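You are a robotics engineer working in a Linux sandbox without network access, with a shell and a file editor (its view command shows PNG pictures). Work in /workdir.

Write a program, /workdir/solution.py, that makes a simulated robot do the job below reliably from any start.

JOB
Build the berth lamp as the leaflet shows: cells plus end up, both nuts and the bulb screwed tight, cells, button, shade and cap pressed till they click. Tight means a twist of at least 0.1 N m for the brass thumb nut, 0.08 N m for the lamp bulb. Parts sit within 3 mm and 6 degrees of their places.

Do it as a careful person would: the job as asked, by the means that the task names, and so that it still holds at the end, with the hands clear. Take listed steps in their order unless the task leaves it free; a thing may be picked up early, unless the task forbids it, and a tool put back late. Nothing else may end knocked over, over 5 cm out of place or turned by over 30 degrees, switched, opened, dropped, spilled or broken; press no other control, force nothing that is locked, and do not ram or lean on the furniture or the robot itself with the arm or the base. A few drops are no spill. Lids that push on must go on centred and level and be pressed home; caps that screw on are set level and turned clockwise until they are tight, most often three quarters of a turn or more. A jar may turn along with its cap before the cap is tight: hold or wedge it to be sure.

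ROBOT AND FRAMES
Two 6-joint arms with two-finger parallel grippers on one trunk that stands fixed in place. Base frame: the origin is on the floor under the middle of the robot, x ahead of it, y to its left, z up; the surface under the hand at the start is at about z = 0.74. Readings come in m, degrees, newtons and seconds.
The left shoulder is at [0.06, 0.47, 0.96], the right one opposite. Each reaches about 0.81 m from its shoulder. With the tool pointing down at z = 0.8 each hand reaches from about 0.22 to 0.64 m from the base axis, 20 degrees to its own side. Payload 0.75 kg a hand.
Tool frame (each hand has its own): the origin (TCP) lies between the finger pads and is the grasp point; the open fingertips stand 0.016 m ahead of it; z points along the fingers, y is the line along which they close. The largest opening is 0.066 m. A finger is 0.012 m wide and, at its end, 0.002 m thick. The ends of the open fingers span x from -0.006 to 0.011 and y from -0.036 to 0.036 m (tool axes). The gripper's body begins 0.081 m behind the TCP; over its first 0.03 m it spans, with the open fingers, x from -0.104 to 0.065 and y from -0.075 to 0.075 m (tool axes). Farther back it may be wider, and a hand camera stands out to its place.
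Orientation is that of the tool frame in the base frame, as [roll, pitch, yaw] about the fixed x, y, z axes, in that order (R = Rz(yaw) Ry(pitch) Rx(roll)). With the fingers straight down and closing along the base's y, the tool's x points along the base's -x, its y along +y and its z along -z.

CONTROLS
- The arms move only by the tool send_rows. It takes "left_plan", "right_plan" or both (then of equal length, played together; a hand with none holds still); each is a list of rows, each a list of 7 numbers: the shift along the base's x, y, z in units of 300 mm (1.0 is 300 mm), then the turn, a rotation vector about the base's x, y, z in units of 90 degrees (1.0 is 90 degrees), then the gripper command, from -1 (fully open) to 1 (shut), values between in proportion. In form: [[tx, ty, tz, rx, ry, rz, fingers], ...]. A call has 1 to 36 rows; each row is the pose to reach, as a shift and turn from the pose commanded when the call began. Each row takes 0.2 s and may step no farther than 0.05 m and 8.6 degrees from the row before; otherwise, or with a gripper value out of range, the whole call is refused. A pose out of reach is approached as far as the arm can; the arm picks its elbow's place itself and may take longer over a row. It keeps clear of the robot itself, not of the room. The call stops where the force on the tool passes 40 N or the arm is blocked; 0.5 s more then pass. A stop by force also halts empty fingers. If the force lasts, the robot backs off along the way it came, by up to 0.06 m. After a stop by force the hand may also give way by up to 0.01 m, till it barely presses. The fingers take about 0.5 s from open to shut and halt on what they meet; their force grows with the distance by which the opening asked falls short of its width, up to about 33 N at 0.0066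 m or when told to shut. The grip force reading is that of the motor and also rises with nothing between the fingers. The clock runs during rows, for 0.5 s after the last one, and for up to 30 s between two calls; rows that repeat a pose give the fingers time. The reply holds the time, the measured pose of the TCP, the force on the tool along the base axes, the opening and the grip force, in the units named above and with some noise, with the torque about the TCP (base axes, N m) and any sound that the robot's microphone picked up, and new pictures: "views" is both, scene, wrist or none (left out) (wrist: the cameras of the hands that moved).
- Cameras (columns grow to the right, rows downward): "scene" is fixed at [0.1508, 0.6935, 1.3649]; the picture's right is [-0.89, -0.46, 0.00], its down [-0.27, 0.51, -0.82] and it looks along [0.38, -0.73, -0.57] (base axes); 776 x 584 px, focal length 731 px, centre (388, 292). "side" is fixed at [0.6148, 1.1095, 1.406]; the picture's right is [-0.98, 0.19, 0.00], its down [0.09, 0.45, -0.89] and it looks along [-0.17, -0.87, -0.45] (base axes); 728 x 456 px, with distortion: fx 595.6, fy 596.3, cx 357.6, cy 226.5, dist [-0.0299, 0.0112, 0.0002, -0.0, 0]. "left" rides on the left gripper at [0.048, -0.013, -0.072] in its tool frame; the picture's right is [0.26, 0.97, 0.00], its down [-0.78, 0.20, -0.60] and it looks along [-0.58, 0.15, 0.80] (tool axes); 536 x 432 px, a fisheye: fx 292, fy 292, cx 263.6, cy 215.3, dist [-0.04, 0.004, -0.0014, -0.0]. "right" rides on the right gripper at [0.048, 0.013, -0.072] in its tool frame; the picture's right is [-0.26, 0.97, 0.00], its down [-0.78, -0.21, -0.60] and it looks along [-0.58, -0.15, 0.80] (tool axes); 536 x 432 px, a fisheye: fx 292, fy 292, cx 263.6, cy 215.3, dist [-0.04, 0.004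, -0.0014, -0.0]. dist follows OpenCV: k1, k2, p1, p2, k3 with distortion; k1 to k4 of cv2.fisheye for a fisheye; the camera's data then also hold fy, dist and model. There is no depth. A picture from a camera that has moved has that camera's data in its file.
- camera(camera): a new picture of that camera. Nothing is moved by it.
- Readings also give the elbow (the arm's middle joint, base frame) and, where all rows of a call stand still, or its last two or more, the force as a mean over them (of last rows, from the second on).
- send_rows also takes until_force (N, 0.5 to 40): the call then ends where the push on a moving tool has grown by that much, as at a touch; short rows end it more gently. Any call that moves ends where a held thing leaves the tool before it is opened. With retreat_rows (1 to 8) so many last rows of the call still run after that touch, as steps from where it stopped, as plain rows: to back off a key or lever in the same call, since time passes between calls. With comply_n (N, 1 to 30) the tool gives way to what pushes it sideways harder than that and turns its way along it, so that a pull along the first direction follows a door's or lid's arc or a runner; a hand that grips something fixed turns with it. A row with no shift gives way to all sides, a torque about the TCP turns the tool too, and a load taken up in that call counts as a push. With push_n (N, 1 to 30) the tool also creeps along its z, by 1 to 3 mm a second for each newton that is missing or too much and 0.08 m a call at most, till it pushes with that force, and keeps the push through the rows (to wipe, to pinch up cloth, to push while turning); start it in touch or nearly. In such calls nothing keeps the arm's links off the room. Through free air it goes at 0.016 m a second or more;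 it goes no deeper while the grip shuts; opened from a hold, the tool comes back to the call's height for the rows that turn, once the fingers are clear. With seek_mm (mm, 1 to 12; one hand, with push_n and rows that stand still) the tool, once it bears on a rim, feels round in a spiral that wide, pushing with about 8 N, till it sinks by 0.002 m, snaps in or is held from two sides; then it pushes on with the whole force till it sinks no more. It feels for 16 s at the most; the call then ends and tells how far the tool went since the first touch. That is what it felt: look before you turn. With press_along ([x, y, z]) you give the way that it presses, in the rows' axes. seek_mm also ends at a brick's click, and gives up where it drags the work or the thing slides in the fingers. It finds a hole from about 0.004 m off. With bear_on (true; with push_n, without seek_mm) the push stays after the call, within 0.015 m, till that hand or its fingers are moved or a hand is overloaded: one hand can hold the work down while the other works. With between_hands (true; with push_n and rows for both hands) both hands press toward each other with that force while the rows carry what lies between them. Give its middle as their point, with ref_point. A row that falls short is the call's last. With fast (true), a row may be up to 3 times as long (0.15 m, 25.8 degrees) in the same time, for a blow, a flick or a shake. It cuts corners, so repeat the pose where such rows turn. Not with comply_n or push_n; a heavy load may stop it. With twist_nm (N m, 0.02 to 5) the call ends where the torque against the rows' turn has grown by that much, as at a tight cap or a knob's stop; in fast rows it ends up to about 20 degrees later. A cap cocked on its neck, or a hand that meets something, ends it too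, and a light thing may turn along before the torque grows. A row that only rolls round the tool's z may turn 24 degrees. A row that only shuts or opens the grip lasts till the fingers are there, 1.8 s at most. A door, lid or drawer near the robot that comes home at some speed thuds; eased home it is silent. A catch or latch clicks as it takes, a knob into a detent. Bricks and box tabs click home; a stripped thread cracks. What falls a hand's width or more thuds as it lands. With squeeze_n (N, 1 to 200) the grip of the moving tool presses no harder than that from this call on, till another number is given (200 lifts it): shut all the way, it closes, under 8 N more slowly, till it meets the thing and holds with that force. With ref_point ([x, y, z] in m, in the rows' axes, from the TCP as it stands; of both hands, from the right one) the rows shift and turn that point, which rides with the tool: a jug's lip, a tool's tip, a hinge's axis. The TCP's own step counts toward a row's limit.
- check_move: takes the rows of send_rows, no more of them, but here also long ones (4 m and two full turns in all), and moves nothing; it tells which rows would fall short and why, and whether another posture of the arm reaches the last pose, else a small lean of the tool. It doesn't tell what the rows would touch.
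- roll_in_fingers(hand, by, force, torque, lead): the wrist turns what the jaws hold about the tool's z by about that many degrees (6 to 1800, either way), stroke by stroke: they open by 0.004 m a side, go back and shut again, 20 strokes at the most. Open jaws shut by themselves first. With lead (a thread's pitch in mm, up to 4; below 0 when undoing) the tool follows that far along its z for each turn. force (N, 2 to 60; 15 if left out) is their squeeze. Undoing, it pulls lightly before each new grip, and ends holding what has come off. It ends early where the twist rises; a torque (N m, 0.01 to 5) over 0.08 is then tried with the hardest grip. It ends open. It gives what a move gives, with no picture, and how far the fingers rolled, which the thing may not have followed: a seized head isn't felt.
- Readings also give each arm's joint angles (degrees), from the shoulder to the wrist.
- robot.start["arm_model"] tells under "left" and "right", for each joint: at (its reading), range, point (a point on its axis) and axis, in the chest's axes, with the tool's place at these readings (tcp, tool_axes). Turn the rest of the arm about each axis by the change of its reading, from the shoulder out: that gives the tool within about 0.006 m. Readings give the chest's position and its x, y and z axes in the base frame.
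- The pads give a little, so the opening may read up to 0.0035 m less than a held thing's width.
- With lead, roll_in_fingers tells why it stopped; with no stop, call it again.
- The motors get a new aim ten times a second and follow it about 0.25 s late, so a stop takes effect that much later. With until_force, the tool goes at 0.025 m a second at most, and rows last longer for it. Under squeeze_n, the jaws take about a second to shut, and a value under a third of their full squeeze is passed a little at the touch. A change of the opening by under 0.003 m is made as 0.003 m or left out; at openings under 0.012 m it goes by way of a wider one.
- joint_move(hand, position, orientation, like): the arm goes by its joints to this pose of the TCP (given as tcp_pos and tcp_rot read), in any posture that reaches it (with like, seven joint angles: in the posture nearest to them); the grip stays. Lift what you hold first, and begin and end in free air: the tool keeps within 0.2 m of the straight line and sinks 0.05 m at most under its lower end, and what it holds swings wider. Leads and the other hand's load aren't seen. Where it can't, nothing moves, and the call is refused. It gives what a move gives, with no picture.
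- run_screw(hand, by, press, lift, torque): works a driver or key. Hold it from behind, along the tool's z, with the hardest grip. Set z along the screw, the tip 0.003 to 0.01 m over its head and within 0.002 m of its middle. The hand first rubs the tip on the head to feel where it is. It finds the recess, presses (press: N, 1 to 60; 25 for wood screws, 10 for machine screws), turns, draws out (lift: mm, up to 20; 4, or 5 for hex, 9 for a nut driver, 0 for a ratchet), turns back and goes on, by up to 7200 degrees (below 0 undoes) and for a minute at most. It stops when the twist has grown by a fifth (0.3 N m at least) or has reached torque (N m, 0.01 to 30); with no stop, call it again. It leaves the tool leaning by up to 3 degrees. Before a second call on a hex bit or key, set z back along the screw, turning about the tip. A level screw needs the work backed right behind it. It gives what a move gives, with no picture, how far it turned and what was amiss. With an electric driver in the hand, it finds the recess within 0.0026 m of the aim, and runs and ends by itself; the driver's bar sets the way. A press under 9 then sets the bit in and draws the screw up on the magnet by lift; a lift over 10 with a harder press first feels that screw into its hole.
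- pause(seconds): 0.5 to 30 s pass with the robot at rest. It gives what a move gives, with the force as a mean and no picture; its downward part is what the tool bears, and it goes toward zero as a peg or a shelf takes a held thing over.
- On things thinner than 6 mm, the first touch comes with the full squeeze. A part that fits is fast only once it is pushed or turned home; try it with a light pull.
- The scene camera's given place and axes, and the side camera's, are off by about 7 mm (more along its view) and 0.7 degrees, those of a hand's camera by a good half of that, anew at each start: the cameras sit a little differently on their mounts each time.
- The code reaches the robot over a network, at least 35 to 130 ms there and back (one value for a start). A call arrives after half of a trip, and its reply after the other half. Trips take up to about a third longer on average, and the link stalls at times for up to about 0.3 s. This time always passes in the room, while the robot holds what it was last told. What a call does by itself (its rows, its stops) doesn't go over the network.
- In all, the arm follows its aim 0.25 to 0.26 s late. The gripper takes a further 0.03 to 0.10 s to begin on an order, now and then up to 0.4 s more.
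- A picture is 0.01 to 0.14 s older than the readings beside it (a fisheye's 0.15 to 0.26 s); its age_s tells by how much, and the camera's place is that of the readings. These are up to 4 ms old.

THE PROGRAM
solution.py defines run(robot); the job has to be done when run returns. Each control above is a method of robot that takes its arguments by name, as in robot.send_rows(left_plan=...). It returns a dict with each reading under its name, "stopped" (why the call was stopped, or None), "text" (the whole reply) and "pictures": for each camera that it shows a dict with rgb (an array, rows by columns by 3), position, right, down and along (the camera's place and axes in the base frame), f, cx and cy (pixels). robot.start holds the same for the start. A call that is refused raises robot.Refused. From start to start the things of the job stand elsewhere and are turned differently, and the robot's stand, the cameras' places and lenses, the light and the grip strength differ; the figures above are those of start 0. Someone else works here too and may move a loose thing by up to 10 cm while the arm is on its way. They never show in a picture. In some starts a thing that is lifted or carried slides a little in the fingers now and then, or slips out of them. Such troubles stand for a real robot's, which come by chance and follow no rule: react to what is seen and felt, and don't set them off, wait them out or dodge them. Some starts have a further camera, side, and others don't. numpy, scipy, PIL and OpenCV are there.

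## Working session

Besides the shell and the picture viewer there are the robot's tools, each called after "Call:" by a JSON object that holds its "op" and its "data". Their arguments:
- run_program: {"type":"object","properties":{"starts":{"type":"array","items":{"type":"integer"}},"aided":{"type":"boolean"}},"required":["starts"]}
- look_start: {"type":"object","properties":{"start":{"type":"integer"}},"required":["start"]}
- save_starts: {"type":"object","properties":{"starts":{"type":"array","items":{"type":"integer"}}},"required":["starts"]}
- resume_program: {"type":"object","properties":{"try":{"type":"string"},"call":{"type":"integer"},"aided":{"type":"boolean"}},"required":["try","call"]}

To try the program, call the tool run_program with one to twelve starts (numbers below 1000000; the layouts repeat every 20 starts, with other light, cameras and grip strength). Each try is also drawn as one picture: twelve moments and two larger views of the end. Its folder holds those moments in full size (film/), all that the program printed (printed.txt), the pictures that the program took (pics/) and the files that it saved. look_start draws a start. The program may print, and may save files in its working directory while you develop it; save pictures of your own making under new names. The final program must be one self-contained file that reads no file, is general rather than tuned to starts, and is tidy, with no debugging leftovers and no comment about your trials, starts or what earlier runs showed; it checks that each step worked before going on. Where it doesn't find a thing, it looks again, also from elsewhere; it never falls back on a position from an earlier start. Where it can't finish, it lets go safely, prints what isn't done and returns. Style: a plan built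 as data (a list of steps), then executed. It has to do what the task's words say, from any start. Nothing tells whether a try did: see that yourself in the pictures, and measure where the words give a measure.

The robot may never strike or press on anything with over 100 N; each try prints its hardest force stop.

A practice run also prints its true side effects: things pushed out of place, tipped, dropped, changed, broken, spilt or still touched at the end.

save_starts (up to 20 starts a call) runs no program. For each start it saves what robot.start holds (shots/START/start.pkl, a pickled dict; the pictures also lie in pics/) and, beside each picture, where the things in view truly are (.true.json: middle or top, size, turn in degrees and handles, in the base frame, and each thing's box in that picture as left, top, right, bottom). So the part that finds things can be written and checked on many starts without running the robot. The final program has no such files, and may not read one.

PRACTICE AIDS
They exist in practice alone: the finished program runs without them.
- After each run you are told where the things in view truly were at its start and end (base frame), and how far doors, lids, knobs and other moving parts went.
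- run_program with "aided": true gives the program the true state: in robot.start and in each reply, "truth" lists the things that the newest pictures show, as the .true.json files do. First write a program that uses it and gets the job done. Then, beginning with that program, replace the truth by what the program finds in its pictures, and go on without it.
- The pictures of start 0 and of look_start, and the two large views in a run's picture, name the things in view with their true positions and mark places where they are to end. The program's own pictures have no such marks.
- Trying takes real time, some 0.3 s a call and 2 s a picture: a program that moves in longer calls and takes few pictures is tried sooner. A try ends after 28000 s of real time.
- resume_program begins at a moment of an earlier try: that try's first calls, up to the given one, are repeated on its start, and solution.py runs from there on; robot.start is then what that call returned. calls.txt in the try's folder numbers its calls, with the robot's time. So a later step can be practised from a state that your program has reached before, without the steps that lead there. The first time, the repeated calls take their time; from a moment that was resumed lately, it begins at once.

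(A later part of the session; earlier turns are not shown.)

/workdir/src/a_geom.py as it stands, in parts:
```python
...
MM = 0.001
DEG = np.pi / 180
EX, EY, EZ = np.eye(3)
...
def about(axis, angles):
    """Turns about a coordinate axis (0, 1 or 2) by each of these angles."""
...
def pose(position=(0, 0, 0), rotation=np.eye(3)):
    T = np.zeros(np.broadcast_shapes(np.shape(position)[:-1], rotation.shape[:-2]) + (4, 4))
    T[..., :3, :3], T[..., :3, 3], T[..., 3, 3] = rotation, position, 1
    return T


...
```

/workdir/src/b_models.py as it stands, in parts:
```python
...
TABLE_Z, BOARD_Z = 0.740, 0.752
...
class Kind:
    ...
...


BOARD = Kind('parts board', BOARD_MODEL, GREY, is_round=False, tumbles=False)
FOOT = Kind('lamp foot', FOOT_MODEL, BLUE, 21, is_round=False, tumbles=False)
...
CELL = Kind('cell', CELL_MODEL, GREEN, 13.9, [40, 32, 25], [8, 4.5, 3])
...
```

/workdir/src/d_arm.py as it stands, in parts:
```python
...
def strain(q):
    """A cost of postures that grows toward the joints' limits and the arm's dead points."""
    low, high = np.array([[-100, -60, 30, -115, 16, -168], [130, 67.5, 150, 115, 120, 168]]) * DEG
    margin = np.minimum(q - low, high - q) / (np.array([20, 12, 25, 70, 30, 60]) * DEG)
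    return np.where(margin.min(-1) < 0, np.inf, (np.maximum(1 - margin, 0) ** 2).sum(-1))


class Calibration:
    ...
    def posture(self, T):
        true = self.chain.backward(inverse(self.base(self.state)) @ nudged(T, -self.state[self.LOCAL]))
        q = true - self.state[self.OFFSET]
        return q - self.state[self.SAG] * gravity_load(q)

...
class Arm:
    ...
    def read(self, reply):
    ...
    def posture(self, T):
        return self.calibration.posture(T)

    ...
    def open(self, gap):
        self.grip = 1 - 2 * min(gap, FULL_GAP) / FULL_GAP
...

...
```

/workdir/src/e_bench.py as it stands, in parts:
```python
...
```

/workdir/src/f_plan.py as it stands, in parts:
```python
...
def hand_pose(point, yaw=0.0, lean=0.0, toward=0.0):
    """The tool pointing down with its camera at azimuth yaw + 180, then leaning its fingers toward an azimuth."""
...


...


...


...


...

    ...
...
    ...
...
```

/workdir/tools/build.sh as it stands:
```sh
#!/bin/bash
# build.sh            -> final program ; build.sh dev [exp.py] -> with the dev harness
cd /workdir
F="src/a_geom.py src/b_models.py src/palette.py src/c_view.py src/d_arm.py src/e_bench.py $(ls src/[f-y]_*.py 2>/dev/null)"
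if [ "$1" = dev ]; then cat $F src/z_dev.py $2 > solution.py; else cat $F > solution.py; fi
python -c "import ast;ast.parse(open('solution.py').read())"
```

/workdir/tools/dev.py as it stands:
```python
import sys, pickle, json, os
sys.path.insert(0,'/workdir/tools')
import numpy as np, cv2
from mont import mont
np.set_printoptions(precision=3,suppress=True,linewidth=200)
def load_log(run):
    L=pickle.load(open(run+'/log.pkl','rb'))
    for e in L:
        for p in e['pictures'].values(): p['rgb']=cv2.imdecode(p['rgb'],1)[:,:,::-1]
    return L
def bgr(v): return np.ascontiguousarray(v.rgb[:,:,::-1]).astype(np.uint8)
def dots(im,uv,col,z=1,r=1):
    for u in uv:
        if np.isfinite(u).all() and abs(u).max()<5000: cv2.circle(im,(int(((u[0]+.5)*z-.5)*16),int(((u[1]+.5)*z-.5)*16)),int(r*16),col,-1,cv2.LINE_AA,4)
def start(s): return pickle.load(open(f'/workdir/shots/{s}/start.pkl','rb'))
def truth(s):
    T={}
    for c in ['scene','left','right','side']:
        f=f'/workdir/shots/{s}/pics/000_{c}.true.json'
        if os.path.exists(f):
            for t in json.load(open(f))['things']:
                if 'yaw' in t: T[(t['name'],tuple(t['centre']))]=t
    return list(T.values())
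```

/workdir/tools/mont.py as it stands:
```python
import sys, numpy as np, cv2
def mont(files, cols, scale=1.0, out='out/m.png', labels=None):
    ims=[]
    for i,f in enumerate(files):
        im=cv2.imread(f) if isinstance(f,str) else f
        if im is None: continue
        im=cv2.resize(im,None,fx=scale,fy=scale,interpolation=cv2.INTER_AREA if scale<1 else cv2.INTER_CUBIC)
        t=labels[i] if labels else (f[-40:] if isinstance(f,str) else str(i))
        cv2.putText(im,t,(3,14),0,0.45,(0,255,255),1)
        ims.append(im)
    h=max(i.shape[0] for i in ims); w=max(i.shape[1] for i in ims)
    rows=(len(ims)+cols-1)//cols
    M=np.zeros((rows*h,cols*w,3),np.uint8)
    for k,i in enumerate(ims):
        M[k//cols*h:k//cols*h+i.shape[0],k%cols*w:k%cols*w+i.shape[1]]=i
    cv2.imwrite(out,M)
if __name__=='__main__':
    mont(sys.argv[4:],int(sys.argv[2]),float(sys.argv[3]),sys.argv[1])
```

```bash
    SCATTER = np.array([0.07, 0.17, 0.2, 0.1, 0.18, 0.12]) * DEG

    def __init__(self):
        self.state = np.array([[0, lead] for lead in (0.2, 1.25, 0.55, 0.17, 0.3, 0.22)]) * DEG
        self.covariance = np.array([np.diag([0.2 * DEG, 0.3 * lead]) ** 2 for lead in self.state[:, 1]])

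    def aim(self, q, directions=0):
        bias, lead = self.state.T
        return q - self.SAG * gravity_load(q) + bias + directions * lead

    def learn(self, aim, q, directions):
        """Takes where the joints stopped under this aim, coming from these directions."""
        surprise = aim - self.aim(q, directions)
        for j in np.flatnonzero(directions):
            rate, P = np.array([1, directions[j]]), self.covariance[j]
            variance = rate @ P @ rate + self.SCATTER[j] ** 2
            gain = P @ rate / max(variance, surprise[j] ** 2 / 4)
            self.state[j] += gain * surprise[j]
            self.covariance[j] = P - np.outer(gain, rate @ P) + np.diag([0.3, 0.15]) ** 2 * self.SCATTER[j] ** 2


class Arm:
    """Moves one arm to true poses."""

    def __init__(self, robot, side):
        self.robot, self.side = robot, side
        self.chain = Chain(np.add(robot.start['arm_model'][side]['point'][1], robot.start['chest position']).round(3))
        self.friction = Friction()
        self.read(robot.start)
        mount = inverse(self.chain.forward(self.q)) @ View(robot.start['pictures'][side]).pose
        self.calibration = Calibration(self.chain, mount, spread(3.5, 0.35))
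        self.aim, self.aim_known, self.grip = self.friction.aim(self.q), False, -1.0
        self.held = self.in_hand = self.grey = None

    def read(self, reply):
        self.reply = reply
        reading = lambda name: np.array(reply[f'{self.side}_{name}'], float)
        q = np.delete(reading('joint angles'), 2) * DEG
        T = pose(reading('tcp_pos'), Rotation.from_euler('xyz', reading('tcp_rot'), degrees=True).as_matrix())
        weights = 1 / np.repeat([0.1 * MM, 0.05 * DEG], 3)
        rows = np.vstack([self.chain.rates(q) * weights[:, None], np.eye(6) / (0.04 * DEG)])
        self.q = q + np.linalg.lstsq(rows, np.r_[weights * difference(T, self.chain.forward(q)), np.zeros(6)], None)[0]
        self.gap = float(reading('finger_gap'))

    @property
    def tool(self):
        return self.calibration.tool(self.q)

    def posture(self, T):
        return self.calibration.posture(T)

    def call(self, control, **arguments):
        self.read(getattr(self.robot, control)(**arguments))
        if self.held:
            self.held.pose = self.tool @ self.in_hand
        return self.reply

    def lose_aim(self):
        """After a call that has moved the aim by itself."""
        self.aim, self.aim_known = self.q, False

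    def regain_aim(self):
        """Gives the motors a known aim again; for free air only."""
        if not self.aim_known:
            self.aim, self.aim_known = self.friction.aim(self.q), True
            T = self.chain.forward(self.aim)
            self.call('joint_move', hand=self.side, position=T[:3, 3].tolist(),
                      orientation=Rotation.from_matrix(T[:3, :3]).as_euler('xyz', degrees=True).tolist(),
                      like=np.insert(self.aim / DEG, 2, 0).tolist())

    def send(self, aims, **options):
        """Plays these joint aims, one a row, with more rows where a step is too long. Tells whether all were played."""
        poses, steps = [self.chain.forward(self.aim)], []
        for before, aim in zip([self.aim, *aims], aims):
            step = difference(self.chain.forward(aim), poses[-1])
            count = int(max(norm(step[:3]) / 0.046, norm(step[3:]) / (8 * DEG))) + 1
            steps += [before + (aim - before) * k / count for k in range(1, count + 1)]
            poses += [self.chain.forward(q) for q in steps[-count:]]
        for first in range(0, len(steps), 36):
            rows = [[*difference(T, poses[first]) / np.repeat([0.3, 90 * DEG], 3), self.grip]
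                    for T in poses[first + 1:first + 37]]
            self.call('send_rows', **{self.side + '_plan': np.array(rows).tolist()}, views='none', **options)
            self.aim = steps[first + len(rows) - 1]
            if self.reply['stopped'] or 'out of reach' in self.reply['text']:
                self.lose_aim()
                return False
        return True

    def aims(self, postures):
        """The aims that lead each moving joint through these postures, and the joints' last directions."""
        directions, turned, aims = np.zeros(6), self.q, []
        for q in postures:
            moving = np.abs(q - turned) > 0.02 * DEG
            directions, turned = np.where(moving, np.sign(q - turned), directions), np.where(moving, q, turned)
            aims.append(self.friction.aim(q, directions))
        return aims, directions

    def follow(self, postures, free=True):
        """Goes through these postures and lets the joints rest; in free air that teaches their friction."""
        before = self.q
        aims, directions = self.aims(postures)
        if not self.send(aims + aims[-1:] * 2 + [self.friction.aim(postures[-1])]):
            raise Failed(f'the {self.side} arm was stopped on its way')
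        if free and self.aim_known:
            moved = (self.q - before) * directions > 0.05 * DEG
            self.friction.learn(aims[-1], self.q, directions * (moved | (np.abs(postures[-1] - before) > 0.5 * DEG)))

    def line(self, T, pace):
        """The postures along the straight way to T, pace metres apart."""
        start = self.tool
        step = difference(T, start)
        count = int(max(norm(step[:3]) / pace, norm(step[3:]) / (6 * DEG))) + 1
        return list(self.posture(np.array([nudged(start, step * k / count) for k in range(1, count + 1)])))

    def go(self, T, pace=0.015, free=True):
        self.follow(self.line(T, pace), free)

    def exerting(self, force, point):
        """What the aim needs more for a point of the tool to exert this force."""
        return self.chain.rates(self.q, point)[:3].T @ force / STIFFNESS

    def lowered(self, point, z):
        """The posture in which the shoulder alone has brought a point of the tool to the height z."""
        q = self.q
        for _ in range(3):
            q = q + LIFT * (z - apply(self.calibration.tool(q), point)[2]) / self.chain.rates(q, point)[2, 1]
        return q

    def take_aim(self, T, point, slack, tilt, height, tries=12):
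        """Hovers so that lowering the shoulder alone would bring a point of the tool to its place at pose T.

        Sticking joints move by jumps, so each try turns only those that are worth the risk.
        Tells whether that came within slack (mm) and tilt (degrees).
        """
        goal, scale = T @ pose(point), np.array([slack, slack, 0.2, tilt, tilt, tilt]) * np.repeat([MM, DEG], 3)
        for attempt in range(tries + 1):
            landing = self.lowered(point, goal[2, 3])
            error = difference(goal, self.calibration.tool(landing) @ pose(point)) / scale
            if max(norm(error[:2]), norm(error[3:5]), abs(error[5])) < 1 or attempt == tries:
                return attempt < tries
            rates = self.chain.rates(landing, point) / scale[:, None]
            rates = rates - np.outer(rates[:, 1], rates[2] / rates[2, 1])
            risks = 0.5 * ((rates * Friction.SCATTER) ** 2).sum(0) + 0.05
            options = []
            for chosen in list(itertools.product((0, 1), (0,), *[(0, 1)] * 4))[1:]:
                used = rates * chosen
                step = np.linalg.solve(used.T @ used + np.eye(6) / (4 * DEG) ** 2, used.T @ error)
                options.append((norm(error - rates @ step) ** 2 + risks @ chosen, step))
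            q = self.q + min(options, key=lambda option: option[0])[1]
            too_high = apply(self.calibration.tool(q), point)[2] - goal[2, 3] - height
            if abs(too_high) > 0.3 * height:
                q = q - LIFT * too_high / self.chain.rates(q, point)[2, 1]
            self.follow([q])

    def open(self, gap):
        self.grip = 1 - 2 * min(gap, FULL_GAP) / FULL_GAP
        self.send([self.aim] * 2)

    def shut(self, squeeze=200):
        self.grip = 1.0
        self.send([self.aim], squeeze_n=squeeze)
E
python - <<'E'
p='/workdir/src/b_models.py'; s=open(p).read()
s+='''

PALM = [block(50, 150, -110, -81, ANY), block(70, 76, -215, -110, ANY),
        Hull([(x, y, z) for x, z in ((25, -95), (40, -72), (58, -72), (65, -85), (50, -110)) for y in (-26, 26)], ANY),
        Hull([(x, y, z) for x, z in ((-25, -110), (-62, -79), (-104, -95), (-96, -125), (-55, -135))
              for y in (-22, 22)], ANY)]

PLATFORM = [block(400, 1400, 0, 835, ANY)]
SURROUNDINGS = [Hull([(x, y, z) for x, z in ((160, -12), (335, 255), (400, -12)) for y in (-310, 310)], ANY),
                Hull([(x, y, z) for x, y0, z in ((5, 420, -12), (70, 385, -12), (230, 385, -12), (60, 440, 135),
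                                                 (200, 440, 135)) for y in (y0, 600)], ANY),
                block(160, 200, -12, 70, ANY, (100, -510))]


class Kind:
    """A sort of part: its model, the material that gives it away, and the heights (mm) to grip it at.

    A round part looks the same when turned about its axis; one that tumbles may lie on its side or its top.
    """

    def __init__(self, name, solids, colour, width=0, heights=(), depths=(), is_round=True, tumbles=True):
        self.name, self.solids, self.colour, self.width = name, solids, colour, width * MM
        self.heights, self.depths = np.array(heights) * MM, np.array(depths) * MM
        self.is_round, self.tumbles = is_round, tumbles
        self.skin = skin(solids, max(solid.reach for solid in solids) / 3)
        self.height = self.skin[:, 2].max()
        self.middle = EZ * (self.skin[:, 2].min() + self.height) / 2
        self.reach = np.linalg.norm(self.skin - self.middle, axis=1).max()

    def attitudes(self, count):
        """The ways in which it may rest, at count headings."""
        headings = about(2, np.arange(count) * 2 * np.pi / count)
        upright = [np.eye(3)] if self.is_round else list(headings)
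        return upright + ([about(1, np.pi), *(headings @ about(1, np.pi / 2))] if self.tumbles else [])

    def resting(self, attitude, x, y, floor):
        """Its pose with its middle above x, y and its lowest point on a floor."""
        offset = attitude @ self.middle
        return pose([x - offset[0], y - offset[1], floor - (self.skin @ attitude[2]).min()], attitude)


BOARD = Kind('parts board', BOARD, GREY, is_round=False, tumbles=False)
FOOT = Kind('lamp foot', FOOT, BLUE, 21, is_round=False, tumbles=False)
SHADE = Kind('lamp shade', SHADE, WHITE, 42, [120], [5], tumbles=False)
PLATE = Kind('contact plate', PLATE, GREEN, 20.9, [11], [5, 3], is_round=False, tumbles=False)
CAP = Kind('shade cap', CAP, BLUE, 49.8, [9], [5, 3])
BULB = Kind('lamp bulb', BULB, CREAM, 25, [34], [8, 5])
CELL = Kind('cell', CELL, GREEN, 13.9, [40, 32, 25], [8, 4.5, 3])
NUT = Kind('thumb nut', NUT, BRASS, 17.8, [15, 12], [6, 3.5])
BUTTON = Kind('button', BUTTON, DARK, 19.8, [9], [5, 3])
STOCK = [FOOT, SHADE, PLATE, CAP, BULB, CELL, CELL, CELL, NUT, NUT, BUTTON]
'''
import re
for n in ('BOARD','FOOT','SHADE','PLATE','CAP','BULB','CELL','NUT','BUTTON'):
    s=s.replace("', %s, "%n,"', %s_MODEL, "%n)
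    s=re.sub(r'^%s = \['%n,'%s_MODEL = ['%n,s,flags=re.M)
open(p,'w').write(s)
E
cat > src/e_bench.py <<'E'


# ---------------------------------------------------------------- what is where

def sliding(shift, angle):
    """The covariance of a thing that can only slide and turn on a level top."""
    return spread([shift, shift, 0.05], [0.03, 0.03, angle])


class Part(Body):
    def __init__(self, kind, at):
        super().__init__(kind.solids, at)
        self.kind, self.seat = kind, None

    @property
    def middle(self):
        return apply(self.pose, self.kind.middle)

    @property
    def tilt(self):
        return angle_between(self.pose[:3, 2], EZ)


class Evidence:
    """How much better each pixel of a view suits each material than what the known bodies would show there."""

    PITCH = 4

    def __init__(self, view, bodies):
        self.view, self.bodies = view, bodies
        columns, rows = -(-view.size // self.PITCH)
        pixels = np.mgrid[:rows, :columns][::-1].reshape(2, -1).T * self.PITCH + (self.PITCH - 1) / 2
        expected = np.where(view.shows(pixels), view.cast(bodies, pixels)[1], ANY).reshape(rows, columns)
        self.usual = np.zeros(view.codes.shape, np.float32)
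        for colour in np.unique(expected):
            near = cv2.resize(np.uint8(expected == colour), None, fx=self.PITCH, fy=self.PITCH, interpolation=0)
            near = cv2.dilate(near, np.ones((5, 5)))[:view.size[1], :view.size[0]]
            np.maximum(self.usual, near * ODDS[colour][view.codes], out=self.usual)
        self.unknown = cv2.resize(np.uint8(expected == ANY), view.codes.shape[::-1], interpolation=0) > 0

    def weigh(self, pixels, colours):
        x, y = (np.clip(np.rint(pixels[..., k]), 0, self.view.size[k] - 1).astype(int) for k in (0, 1))
        odds = (ODDS[colours, self.view.codes[y, x]] + 0.25) / (self.usual[y, x] + 0.12)
        return np.where(self.unknown[y, x], 0, np.log(odds))

    def blobs(self, kind):
        """The middles of unexplained patches that have the kind's colour and about its size, the likeliest first."""
        odd = np.uint8((ODDS[kind.colour][self.view.codes] > 0.4) & (self.usual < 0.3))
        odd = cv2.morphologyEx(cv2.morphologyEx(odd, cv2.MORPH_CLOSE, np.ones((3, 3))), cv2.MORPH_OPEN, np.ones((2, 2)))
        _, _, stats, middles = cv2.connectedComponentsWithStats(odd)
        places = self.view.on_level(middles[1:], TABLE_Z + kind.middle[2] / 2 + 6 * MM)
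        radius = self.view.focal[0] * kind.reach / np.linalg.norm(places - self.view.eye, axis=1)
        size = stats[1:, cv2.CC_STAT_AREA] / radius ** 2
        order = np.argsort(np.abs(np.log(size / 1.5)))
        return [middles[1 + k] for k in order if 0.12 < size[k] < 9 and stats[1 + k, cv2.CC_STAT_AREA] > 12]

    def patch(self, part):
        """Evenly spread pixels that the part would cover, its materials there, the pixels' pitch and the share in view."""
        radius = 1.2 * self.view.focal[0] * part.kind.reach / norm(part.middle - self.view.eye)
        pixels = self.view.project(part.middle) + np.mgrid[-16:17, -16:17].reshape(2, -1).T * radius / 16
        depth, colours = cast([part], self.view.eye, self.view.rays(pixels))[:2]
        covered = np.isfinite(depth)
        seen = covered & self.view.shows(pixels)
        seen[seen] = depth[seen] < self.view.cast(self.bodies, pixels[seen])[0] + 2 * MM
        return pixels[seen], colours[seen], radius / 16, seen.sum() / max(covered.sum(), 1)

    def support(self, part):
        """The evidence for the part: its sum over the pixels, its mean, and the share of the part in view."""
        pixels, colours, pitch, share = self.patch(part)
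        total = self.weigh(pixels, colours).sum()
        return total * pitch ** 2, total / max(len(pixels), 1), share

    def slide(self, part):
        """Shifts the part along the table to where the evidence for it is greatest, and gives that evidence."""
        pixels, colours, pitch, _ = self.patch(part)
        shifts = np.mgrid[-7:8, -7:8].reshape(2, -1).T * pitch
        totals = self.weigh(pixels + shifts[:, None], colours).sum(1) - 0.01 * np.linalg.norm(shifts, axis=1)
        place = self.view.on_level(self.view.project(part.middle) + shifts[totals.argmax()], part.middle[2])
        part.pose = shifted(part.pose, place - part.middle)
        return totals.max() * pitch ** 2


class Bench:
    """The arms, and all that is known of the things on the table."""

    def __init__(self, robot):
        self.robot = robot
        self.arms = [Arm(robot, side) for side in ('left', 'right')]
        self.table, self.platform = Body(TABLE, pose([0.7, 0, TABLE_Z])), Body(PLATFORM, pose())
        self.board, self.parts, self.foot_doubt = None, [], sliding(3, 3)

    def all_of(self, kind):
        return [part for part in self.parts if part.kind is kind]

    @property
    def foot(self):
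        return next(iter(self.all_of(FOOT)), None)

    def ground(self):
        return [self.table, self.platform] + ([self.board] if self.board else [])

    def hand(self, arm):
        return Body(PALM + fingers(arm.gap), arm.tool)

    def others(self, arm, *apart):
        """What an arm's camera may see, apart from these bodies and what the arm holds."""
        hands = [self.hand(other) for other in self.arms if other is not arm]
        return [body for body in self.ground() + self.parts + hands if body not in apart and body is not arm.held]

    def floor(self, point):
        """The height of the table or the board under a point."""
        on_board = self.board and (np.abs(apply(inverse(self.board.pose), point)[:2]) < BOARD_SIZE / 2).all()
        return BOARD_Z if on_board else TABLE_Z

    def near_edge(self, part):
        corners = part.middle + part.kind.reach * np.array([EX + EY, EX - EY, -EX + EY, -EX - EY])
        return len({self.floor(corner) for corner in corners}) > 1

    def move_foot(self, to):
        """The parts on the lamp go with the foot."""
        self.foot.pose = to
        for part in self.parts:
            if part.seat is not None:
                part.pose = to @ part.seat

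    def picture(self, arm):
        view = View(self.robot.camera(camera=arm.side)['pictures'][arm.side], arm.grey)
        from_camera = inverse(arm.calibration.mount())
        view.pose, view.doubt = arm.calibration.expect(arm.q)
        view.arm, view.riders = arm, [Body(fingers(arm.gap), from_camera)]
        if arm.held:
            view.riders.append(Body(arm.held.solids, from_camera @ arm.in_hand))
        view.rebalance(self.others(arm))
        arm.grey = view.grey
        return view

    def find_mount(self, arm):
        """Finds where the hand's camera truly sits, by the fingers at two openings in its pictures."""
        mount, covariance = arm.calibration.mount(), spread(4, 0.35)
        for gap in (0.02, FULL_GAP):
            arm.open(gap)
            view = self.picture(arm)
            view.pose, view.riders = mount, []
            fit = Fit([view], [Body(fingers(arm.gap), pose())], {view: covariance}).roughly(2000).finely()
            mount, covariance = view.pose, fit.covariance(view) + spread(0.3, 0.02)
        arm.calibration = Calibration(arm.chain, mount, covariance)

    def register(self, view, board_doubt=None):
        """Corrects the view's pose, its arm and the foot by the board and the foot in the picture."""
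        arm, foot = view.arm, self.foot
        free = {view: view.doubt, self.board: sliding(0.01, 0.001) if board_doubt is None else board_doubt}
        if foot and foot is not arm.held:
            free[foot] = self.foot_doubt + sliding(0.2, 0.2)
        bodies = list(free)[1:]
        fit = Fit([view], bodies, free, self.others(arm, *bodies))
        if max(np.trace(doubt[:3, :3]) for doubt in free.values()) > (3 * MM) ** 2:
            fit.roughly()
        if fit.finely().hits.sum() < 25 or fit.share < 0.2:
            fit.undo()
            return fit
        arm.calibration.learn(view.pose, fit.covariance(view))
        if foot in free:
            self.foot_doubt = fit.covariance(foot)
            self.move_foot(foot.pose)
        if arm.held:
            arm.held.pose = arm.tool @ arm.in_hand
        return fit

    def look(self, arm):
        view = self.picture(arm)
        self.register(view)
        return view

    def refit(self, part, views, shift=2.0):
        """Fits a resting part to these views; by the board's edge it may lean."""
        rise, lean = (5, 10) if self.near_edge(part) else (0.5, 1)
        doubt = spread([shift, shift, rise], [lean, lean, 3 * shift])
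        others = self.others(views[-1].arm, part, *self.all_of(None))
        return Fit(views, [part], {part: doubt}, others, spacing=3.0).finely((5, 3, 2, 2))

    def guesses(self, kind, view, pixel):
        """The poses in which a part of this kind may rest behind a pixel."""
        for attitude in kind.attitudes(18):
            height = apply(kind.resting(attitude, 0, 0, 0), kind.middle)[2]
            floor = TABLE_Z if kind is BOARD else self.floor(view.on_level(pixel, BOARD_Z + height))
            yield kind.resting(attitude, *view.on_level(pixel, floor + height)[:2], floor)
        if kind is CELL:
            for hole in RACK_HOLES:
                standing = self.board.pose @ pose(np.array([*hole, 3]) * MM)
                if norm(view.project(apply(standing, kind.middle)) - pixel) < 0.025 / norm(standing[:3, 3] - view.eye) * 300:
                    yield standing

    def identify(self, kind, evidence, pixel):
        """The part of this kind that best explains the surroundings of a pixel, if any does."""
        parts = [Part(kind, guess) for guess in self.guesses(kind, evidence.view, pixel)]
        order = np.argsort([-evidence.slide(part) for part in parts])
        best, most = None, 0
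        for part in [parts[k] for k in order[:6]]:
            fit = self.refit(part, [evidence.view])
            total, mean, share = evidence.support(part)
            part.score = (total, mean, share, fit.share)
            if mean > 0.7 and share > 0.5 and fit.share > 0.25 and total * (0.5 + fit.share) > most:
                best, most = part, total * (0.5 + fit.share)
        return best

    def within_bounds(self, point):
        x, y, _ = apply(inverse(self.board.pose), point)
        return point[0] > 0.2 and x < 0.19 and abs(y) < 0.5

    def missing(self):
        return [kind for k, kind in enumerate(STOCK) if STOCK[:k].count(kind) >= len(self.all_of(kind))]

    def take_stock(self, view):
        """Forgets the loose parts that a view shows gone, and adds the missing ones that it shows."""
        arm = view.arm
        loose = [part for part in self.parts if part.seat is None and part is not arm.held]
        evidence = Evidence(view, self.others(arm, *loose))
        for part in loose:
            _, mean, share = evidence.support(part)
            if share > 0.9 and mean < 0.3:
                self.parts.remove(part)
        evidence = None
        for kind in dict.fromkeys(self.missing()):
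            evidence = evidence or Evidence(view, self.others(arm))
            pixels = [pixel for pixel in evidence.blobs(kind) if self.within_bounds(view.on_level(pixel, BOARD_Z + kind.middle[2]))]
            for pixel in pixels[:8]:
                part = self.identify(kind, evidence, pixel) if kind in self.missing() else None
                if part:
                    self.parts.append(part)
                    evidence = Evidence(view, self.others(arm))

    def find_board(self, view):
        """Finds the board by its grey top, lying along the table's edge."""
        evidence = Evidence(view, self.others(view.arm))
        for pixel in evidence.blobs(BOARD)[:3]:
            board = Part(BOARD, pose(view.on_level(pixel, BOARD_Z)))
            for _ in range(2):
                evidence.slide(board)
            Fit([view], [board], {board: sliding(20, 3)}, [self.table]).roughly()
            self.board = board
            view.rebalance(self.others(view.arm))
            if self.register(view, sliding(12, 2)).share > 0.3:
                return
            self.board = None
E
python - <<'E'
p='/workdir/src/c_view.py'; s=open(p).read()
s=s.replace('''    def roughly(self''','''    def undo(self):
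        for mover, T in zip(self.movers, self.first):
            mover.pose = T

    def roughly(self''')
open(p,'w').write(s)
p='/workdir/src/b_models.py'; s=open(p).read()
s=s.replace("RING = (-80, -125)\n","RING = (-80, -125)\nBOARD_SIZE = np.array([0.25, 0.6])\n")
open(p,'w').write(s)
p='/workdir/src/e_bench.py'; s=open(p).read()
s=s.replace(", part, *self.all_of(None))",", part)")
open(p,'w').write(s)
E
cat > src/f_plan.py <<'E'


# ---------------------------------------------------------------- room to move

TIP = np.array([3.5, 0, 16.3]) * MM
FINGER_SKIN = {sign: np.vstack([solids[0].skin(9 * MM), solids[1].skin(30 * MM)]) for sign, solids in FINGERS.items()}
PALM_SKIN = skin(PALM, 24 * MM)
AMPLE = 0.02


def hand_pose(point, yaw=0.0, lean=0.0, toward=0.0):
    """The tool pointing down with its camera at azimuth yaw + 180, then leaning its fingers toward an azimuth."""
    return pose(point, about(2, toward) @ about(1, -lean) @ about(2, yaw - toward) @ about(1, np.pi))


def hand_skin(gap):
    """Points on the hand, and the margin that each should keep: the farther from the fingertips, the more."""
    points = np.vstack([*(FINGER_SKIN[sign] + sign * gap / 2 * EY for sign in FINGER_SKIN), PALM_SKIN])
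    return points, 0.05 * (TIP[2] - points[:, 2])


def room(poses, points, margins, obstacles):
    """For each pose, how far these points stay from the obstacles beyond their margins, up to AMPLE.

    The obstacles are bodies, each with the distance that is to be kept from it on top of that.
    """
    placed = (poses[:, None, :3, :3] @ points[..., None])[..., 0] + poses[:, None, :3, 3]
    least = np.full(placed.shape[:2], AMPLE)
    for body, berth in obstacles:
        distance = body.distance(placed.reshape(-1, 3), 2 * AMPLE).reshape(least.shape)
        least = np.minimum(least, distance - margins - berth)
    return least.min(1)


def crowding(clearance):
    """A cost that grows as the room shrinks, and steeply once it is used up."""
    return np.exp(-np.maximum(clearance, 0) / (2 * MM)) + (np.minimum(clearance, 0) / (0.7 * MM)) ** 2


def lean_of(poses):
    return np.arccos(np.clip(-poses[..., 2, 2], -1, 1))


class Choice:
    """Tool poses in an array with a cost each. The room around one is reckoned only when it would be the best."""

    def __init__(self, arm, poses, costs, clearance):
        self.poses, self.clearance = poses, clearance
        self.costs = costs + strain(arm.posture(poses)) + strain(arm.posture(shifted(poses, 0.04 * EZ))) / 2
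        self.costs[lean_of(poses) > 62 * DEG] = np.inf
        self.checked = ~np.isfinite(self.costs)

    def check(self, row):
        """Adds the crowding to the cheapest unchecked poses of a row; False if its best pose was checked already."""
        if self.checked[row, self.costs[row].argmin()]:
            return False
        columns = np.argsort(np.where(self.checked[row], np.inf, self.costs[row]))[:8]
        columns = columns[~self.checked[row, columns]]
        self.costs[row, columns] += crowding(self.clearance(row, self.poses[row, columns]))
        self.checked[row, columns] = True
        return True

    def best(self, row):
        return self.poses[row, self.costs[row].argmin()]


def cheapest(*choices):
    """The row whose best poses cost least together, and that cost."""
    while True:
        totals = sum(choice.costs.min(1) for choice in choices)
        row = totals.argmin()
        if not any(choice.check(row) for choice in choices):
            return row, totals[row]


class Grip:
    """A way to hold a part: the tool's pose in the part's frame."""

    def __init__(self, at, width, cost):
        self.pose, self.width, self.cost = at, width, cost

    @property
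    def opening(self):
        return min(self.width + 10 * MM, FULL_GAP)


def grips_of(kind):
    """Grips across the part from all slants; a part that tumbles may also be taken by its ends."""
    grips = []
    for (i, height), (j, depth) in itertools.product(enumerate(kind.heights), enumerate(kind.depths)):
        for slant in np.arange(-175, 181, 5) * DEG:
            at = pose(height * EZ, about(1, np.pi + slant)) @ pose(depth * EZ - TIP)
            grips.append(Grip(at, kind.width, 0.3 * i + 0.3 * j))
    if kind in (CELL, NUT, BUTTON):
        for sign in (1, -1):
            at = pose(kind.middle, about(0, sign * np.pi / 2)) @ pose(3.5 * MM * EZ - TIP)
            grips.append(Grip(at, kind.height, 1.0))
    return grips


def spun(T, count=24):
    """The pose turned about its own z in even steps, beginning with its x as upright as can be."""
    up = T[2, :3] if abs(T[2, 2]) < 0.9 else EX
    return T @ pose(rotation=about(2, azimuth(up) + np.arange(count) * 2 * np.pi / count))


class Mover(Bench):
    """Plans the hands' poses and the ways between them."""

    def obstacles(self, arm, *apart):
        berths = {self.table: 0.3 * MM, self.board: 0.3 * MM, self.platform: 0.012}
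        found = [(body, berths.get(body, 1.5 * MM if body in self.parts else 0.025)) for body in self.others(arm, *apart)]
        return found + ([(Body(SURROUNDINGS, self.board.pose), 0)] if self.board else [])

    def clearance(self, arm, poses, gap, *apart, rise=0.0):
        """The room that the hand has at these poses, and on its way up from them."""
        obstacles = self.obstacles(arm, *apart)
        steps = np.arange(0, rise + 1e-6, 0.015)
        return np.min([room(shifted(poses, step * EZ), *hand_skin(gap), obstacles) for step in steps], 0)

    def travel(self, arm, T):
        """Goes to a pose by the joints, raising the shoulder on the way as far as it takes to pass all things."""
        arm.regain_aim()
        goal = arm.posture(T)
        points, margins = hand_skin(arm.gap)
        if arm.held:
            points = np.vstack([points, apply(arm.in_hand, arm.held.kind.skin)])
            margins = np.r_[margins, np.zeros(len(arm.held.kind.skin))]
        ways = []
        for rise in np.array([0, 4, 8, 14, 22, 32]) * DEG:
            corners, way = [arm.q, arm.q - rise * LIFT, goal - rise * LIFT, goal], [arm.q]
            for a, b in zip(corners, corners[1:]):
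                count = int(np.ceil(np.abs((b - a) / [3.5, 3, 4, 7, 7, 7.5]).max() / DEG))
                way += [a + (b - a) * k / count for k in range(1, count + 1)] + [b] * (rise > 0)
            clearance = room(arm.calibration.tool(np.array(way)), points, margins, self.obstacles(arm))
            steps = np.arange(len(way))
            wanted = np.minimum(clearance[0] + steps * 2 * MM, clearance[-1] + steps[::-1] * 2 * MM)
            ways.append(((clearance - np.minimum(wanted, 0.016)).min(), way))
            if ways[-1][0] > -3 * MM:
                break
        arm.follow(max(ways, key=lambda way: way[0])[1])

    def viewpoint(self, arm, point, axis=EZ, distance=0.05):
        """A pose with a point in plain view beyond the open fingers, seen aslant from above and from beside an axis."""
        angles = np.arange(0, 360, 20) * DEG
        yaw, lean, toward = (a.ravel() for a in np.meshgrid(angles, np.array([0, 15, 30, 42]) * DEG, angles))
        poses = hand_pose(point, yaw, lean, toward) @ pose([0, 0, -distance])
        sight = unit(point - (poses @ arm.calibration.mount())[:, :3, 3])
        costs = (8 * (sight[:, 2] + 0.85)) ** 2 + 3 * (sight @ (axis * [1, 1, 0])) ** 2 + lean
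        costs += 0.2 * np.abs(arm.posture(poses) - arm.q).max(1) - 0.3 * sight @ unit((self.board.place - point) * [1, 1, 0])
        choice = Choice(arm, poses[None], costs[None], lambda _, some: self.clearance(arm, some, FULL_GAP) - 0.01)
        if cheapest(choice)[1] > 30:
            raise Failed(f'the {arm.side} hand has no room to look from')
        return choice.best(0)

    def plan_move(self, arm, part, goals, costs=0.0, slant_cost=1.0):
        """The best grip to take a part to one of these poses: its cost, the grip, and the tool's pose to take it."""
        grips = grips_of(part.kind)
        holds = np.array([grip.pose for grip in grips])[:, None]
        spins = spun(part.pose)
        takes = spins @ holds
        if not part.kind.is_round:
            goals = goals[:1] @ inverse(part.pose) @ spins
        puts = goals @ holds
        clearance = lambda row, poses: self.clearance(arm, poses, grips[row].opening, part, rise=0.03)
        take = Choice(arm, takes, np.array([[grip.cost] for grip in grips]) + lean_of(takes) ** 2
                      + (takes[..., 2, 1] / 0.25) ** 2, clearance)
        put = Choice(arm, puts, costs + slant_cost * lean_of(puts) ** 2 + (puts[..., 2, 1] / 0.25) ** 2, clearance)
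        row, cost = cheapest(take, put)
        return cost, grips[row], take.best(row)

    def plan_put(self, arm, goals, costs=0.0):
        """The best of these poses for the part in hand, and its cost."""
        puts = (goals @ inverse(arm.in_hand))[None]
        put = Choice(arm, puts, costs + lean_of(puts) ** 2 + (puts[..., 2, 1] / 0.25) ** 2,
                     lambda _, poses: self.clearance(arm, poses, arm.gap + 10 * MM, rise=0.03))
        return cheapest(put)[1], put.best(0) @ arm.in_hand
E
python - <<'E'
p='/workdir/src/z_dev.py'; s=open(p).read()
s=s.replace("'F', arm.force,","'F', np.array(arm.reply[arm.side + '_contact_force']),")
s=s.replace("    v = s.views[0]\n","    v = s.views[-1]\n")
s=s[:s.index('def from_truth')]+'''def true_things():
    T = {}
    for t in REC.truth or []: T[t['name'], tuple(t.get('centre', ()))] = t
    return [t for t in T.values() if 'yaw' in t]

MOVES = []
_learn = Friction.learn
def learn(s, aim, q, directions):
    MOVES.append((REC.n, id(s), aim, q, directions, s.state.copy(), aim - s.aim(q, directions))); _learn(s, aim, q, directions)
Friction.learn = learn

LOOKS = {}
_picture = Bench.picture
def picture(s, arm):
    f = io.BytesIO(); Saver(f).dump(s); LOOKS[REC.n + 1] = (f.getvalue(), arm.side, true_things())
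    v = _picture(s, arm); v.n = REC.n; return v
Bench.picture = picture

_register = Bench.register
def register(s, view, *a):
    before = view.arm.tool; f = _register(s, view, *a)
    note('   look', view.arm.side, 'share %.2f' % f.share, f.hits, f.edges, 'corr', difference(view.arm.tool, before) / U, *(['foot', s.foot.place / MM, '%.1f' % (azimuth(s.foot.pose[:3, 0]) / DEG)] if s.foot else []))
    return f
Bench.register = register


'''+s[s.index('_run = globals()'):]
s=s.replace("dump(FITS, 'fits.pkl');","dump(FITS, 'fits.pkl'); dump(MOVES, 'moves.pkl'); dump(LOOKS, 'looks.pkl');")
open(p,'w').write(s)
E
cat > exp/e7.py <<'E'

NAMES = {'green cell': CELL, 'brass thumb nut': NUT, 'lamp bulb': BULB, 'dimmer button': BUTTON, 'shade cap': CAP, 'lamp shade': SHADE, 'contact plate': PLATE, 'lamp foot': FOOT}
def experiment(robot):
    b = Mover(robot); T = true_things(); L, R = b.arms
    for arm, s in ((L, 1), (R, -1)):
        b.travel(arm, hand_pose([0.30, s * 0.30, 1.0])); b.find_mount(arm)
    views = []
    for arm, s in ((L, 1), (R, -1)):
        for p, yaw, lean, toward in (([0.40, 0.10, 1.0], 0, 0, 0), ([0.42, 0.30, 0.96], 0, 0, 0), ([0.42, 0.12, 0.95], -90, 10, -45), ([0.40, 0.22, 0.95], 100, 0, 0), ([0.55, 0.25, 0.95], -20, 15, 0)):
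            b.travel(arm, hand_pose(np.array(p) * [1, s, 1], s * yaw * DEG, lean * DEG, s * toward * DEG))
            v = b.picture(arm)
            if not b.board:
                c = [t for t in T if t['name'] == 'lamp foot'][0]['centre']; o = np.array([c[0] + 0.02, c[1], 0.752])
                b.board = Part(BOARD, pose(o)); b.parts = [Part(FOOT, pose(o - 0.005 * EX)), Part(PLATE, pose(o + [.04, .16, 0], turn(12 * DEG * EZ)))]
                b.parts += [Part(SHADE, pose([*t['centre'][:2], 0.752])) for t in T if t['name'] == 'lamp shade']
            b.register(v); T = T + true_things()
        seen = []
        for t in T[::-1]:
            c = np.array(t.get('centre'))
            if t['name'] not in NAMES or t['name'] == 'lamp foot' or (c[1] - o[1]) * s < 0.0 and t['name'] != 'green cell' or t['name'] == 'green cell' and s < 0 or any(norm(c - x) < 0.012 for x in seen): continue
            seen.append(c)
            if t['name'] == 'lamp shade': c = c + 0.05 * EZ
            for k, axis in enumerate((EX, EY) if t['name'] in ('brass thumb nut', 'dimmer button') else (EX,)):
                try: b.travel(arm, b.viewpoint(arm, c, axis, 0.06))
                except Failed as e: say(t['name'], e); continue
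                b.look(arm); note('CLOSE', t['name'], t['centre'], t['tilt'])
        b.travel(arm, hand_pose([0.30, s * 0.30, 1.0]))
        say(arm.side, 'mount', arm.calibration.state[18:24] / U, 'offsets', arm.calibration.state[:6] / DEG, 'lead', arm.friction.state[:, 1] / DEG)
    checkpoint(b, 'end')
E
tools/build.sh dev exp/e7.py; cat > tools/t1.py <<'E'
exec(open('/workdir/tools/lib.py').read())
import time
for s in (2,3,15,19):
    class R: pass
    r=R(); r.start=start(s); b=Mover(r); out=[]
    for A in b.arms:
        v=View(r.start['pictures'][A.side]); m=v.pose=A.calibration.mount()
        f=Fit([v],[Body(fingers(A.gap),pose())],{v:spread(4,.35)}).roughly(2000).finely(); print(s,difference(v.pose,m)/U,f.share,f.hits)
b.board=Part(BOARD,pose([.553,0,.752])); b.parts=[Part(FOOT,pose([.548,0,.752]))]
t=time.time(); T=b.viewpoint(b.arms[0],np.array([.7,.3,.75]),EX); print(T,b.arms[0].posture(T)/DEG,time.time()-t,len(hand_skin(.02)[0]))
c=Part(CELL,CELL.resting(about(1,np.pi/2),.4,.2,TABLE_Z)); b.parts.append(c)
t=time.time(); cost,g,T=b.plan_move(b.arms[0],c,spun(pose([.33,.15,TABLE_Z]))); print(cost,T,g.pose,b.arms[0].posture(T)/DEG,time.time()-t)
E
python tools/t1.py
```

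```text
2 [ 3.73 -4.88 -7.78 -0.34 -0.05  0.23] 0.8677248677248677 [164.]
2 [-2.77 -2.01 -1.02 -0.05 -0.26  0.02] 0.8476190476190476 [178.]
3 [ 1.78 -4.39 -7.11  0.09 -0.18  0.09] 0.8010471204188482 [153.]
3 [-1.83 -2.   -3.31  0.1  -0.23 -0.07] 0.7586206896551724 [154.]
15 [-1.8   3.1   3.41 -0.18 -0.05 -0.12] 0.3145539906103286 [67.]
15 [-5.98 -0.49  6.65 -0.14  0.06  0.08] 0.8027522935779816 [175.]
19 [ 3.72 -2.37 -7.56 -0.05 -0.07 -0.03] 0.8032786885245902 [147.]
19 [ 2.62  3.95 -1.83 -0.08  0.24 -0.23] 0.885 [177.]Traceback (most recent call last):
  File "/workdir/tools/t1.py", line 10, in <module>
    t=time.time(); T=b.viewpoint(b.arms[0],np.array([.7,.3,.75]),EX); print(T,b.arms[0].posture(T)/DEG,time.time()-t,len(hand_skin(.02)[0]))
                     ~~~~~~~~~~~^^^^^^^^^^^^^^^^^^^^^^^^^^^^^^^^^^^^
  File "<string>", line 1409, in viewpoint
Failed: the left hand has no room to look from
```

```bash
cd /workdir; cat > tools/t1.py <<'E'
exec(open('/workdir/tools/lib.py').read())
import time
class R: pass
r=R(); r.start=start(0); b=Mover(r); A=b.arms[0]
b.board=Part(BOARD,pose([.553,0,.752])); b.parts=[Part(FOOT,pose([.548,0,.752]))]
for lean in (0,15,30,42):
    T=hand_pose([.7,.3,.75],0,lean*DEG,-15*DEG)@pose([0,0,-.05]); print(T[:3].ravel(),A.posture(T)/DEG,strain(A.posture(T)),[room(T[None],*hand_skin(.066),[o])/MM for o in b.obstacles(A)])
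E
python tools/t1.py
```

```text
[-1.   0.   0.   0.7 -0.   1.   0.   0.3 -0.   0.  -1.   0.8] [14.88 75.34 11.23 -0.   93.43 14.88] inf [array([20.]), array([16.43]), array([20.]), array([20.]), array([3.43]), array([3.29])]
[-0.97  0.01  0.25  0.69 -0.01  1.   -0.07  0.3  -0.25 -0.07 -0.97  0.8 ] [14.86 66.85 29.26  0.04 68.89 14.85] inf [array([20.]), array([16.43]), array([20.]), array([20.]), array([3.43]), array([20.])]
[-0.88  0.03  0.48  0.68 -0.03  0.99 -0.13  0.31 -0.48 -0.13 -0.87  0.79] [14.85 50.88 66.25  0.14 32.87 14.75] 0.1914799436040436 [array([20.]), array([16.43]), array([20.]), array([20.]), array([3.43]), array([20.])]
[-0.76  0.06  0.65  0.67 -0.06  0.98 -0.17  0.31 -0.65 -0.17 -0.74  0.79] [14.83 46.88 81.43  0.66  9.69 14.22] inf [array([20.]), array([16.43]), array([20.]), array([20.]), array([3.43]), array([16.39])]
```

```bash
cd /workdir; sed -i 's/body.distance(placed.reshape(-1, 3), 2 \* AMPLE)/body.distance(placed.reshape(-1, 3), AMPLE + berth + margins.max())/' src/f_plan.py; cat > tools/t1.py <<'E'
exec(open('/workdir/tools/lib.py').read())
import time
class R: pass
r=R(); r.start=start(0); b=Mover(r); A=b.arms[0]
b.board=Part(BOARD,pose([.553,0,.752])); b.parts=[Part(FOOT,pose([.548,0,.752]))]
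t=time.time(); T=b.viewpoint(b.arms[0],np.array([.7,.3,.75]),EX); print(T,b.arms[0].posture(T)/DEG,time.time()-t,len(hand_skin(.02)[0]))
for yaw in range(0,360,45):
    c=Part(CELL,CELL.resting(about(2,yaw*DEG)@about(1,np.pi/2),.38,.2,TABLE_Z)); b.parts[1:]=[c]
    t=time.time(); cost,g,T=b.plan_move(b.arms[0],c,spun(pose([.30,.12,TABLE_Z]))); print(yaw,'%.2f'%cost,lean_of(T)/DEG,g.pose[:3,3]/MM,b.arms[0].posture(T)/DEG,'%.2f'%(time.time()-t))
E
python tools/t1.py && tools/build.sh dev exp/e7.py
```

```text
[[ 0.43  0.75  0.5   0.67]
 [ 0.87 -0.5  -0.    0.3 ]
 [ 0.25  0.43 -0.87  0.79]
 [ 0.    0.    0.    1.  ]] [ 18.26  51.95  64.11 -15.38  36.21 -91.53] 0.013790130615234375 587
0 2.86 35.00000000000001 [-8.89  0.   50.5 ] [30.41 55.43 67.24 16.89 88.52 25.23] 0.54
45 2.81 40.00000000000001 [-7.94  0.   51.23] [20.53 45.35 92.04 39.31 67.45 41.85] 1.19
90 3.17 45.0 [-6.93  0.   51.88] [ 17.68  34.93 122.48  83.78  42.66  32.69] 0.95
135 13.66 33.22594220328759 [-9.77  0.   49.68] [ 29.23  26.98 130.48 100.87  20.98  71.58] 0.47
180 3.75 35.00000000000002 [12.9   0.   44.76] [ 55.47  29.   125.28 -82.45  28.47 131.4 ] 0.80
225 2.74 45.0 [-6.93  0.   51.88] [ 62.64  44.68  97.37 -48.14  64.8  -40.37] 1.24
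270 2.82 40.00000000000001 [-7.94  0.   51.23] [ 52.99  56.54  67.53 -22.76  89.77 -29.91] 0.70
315 2.94 30.000000000000018 [-9.77  0.   49.68] [41.27 56.07 63.61 -1.87 90.26 -3.24] 0.28
```

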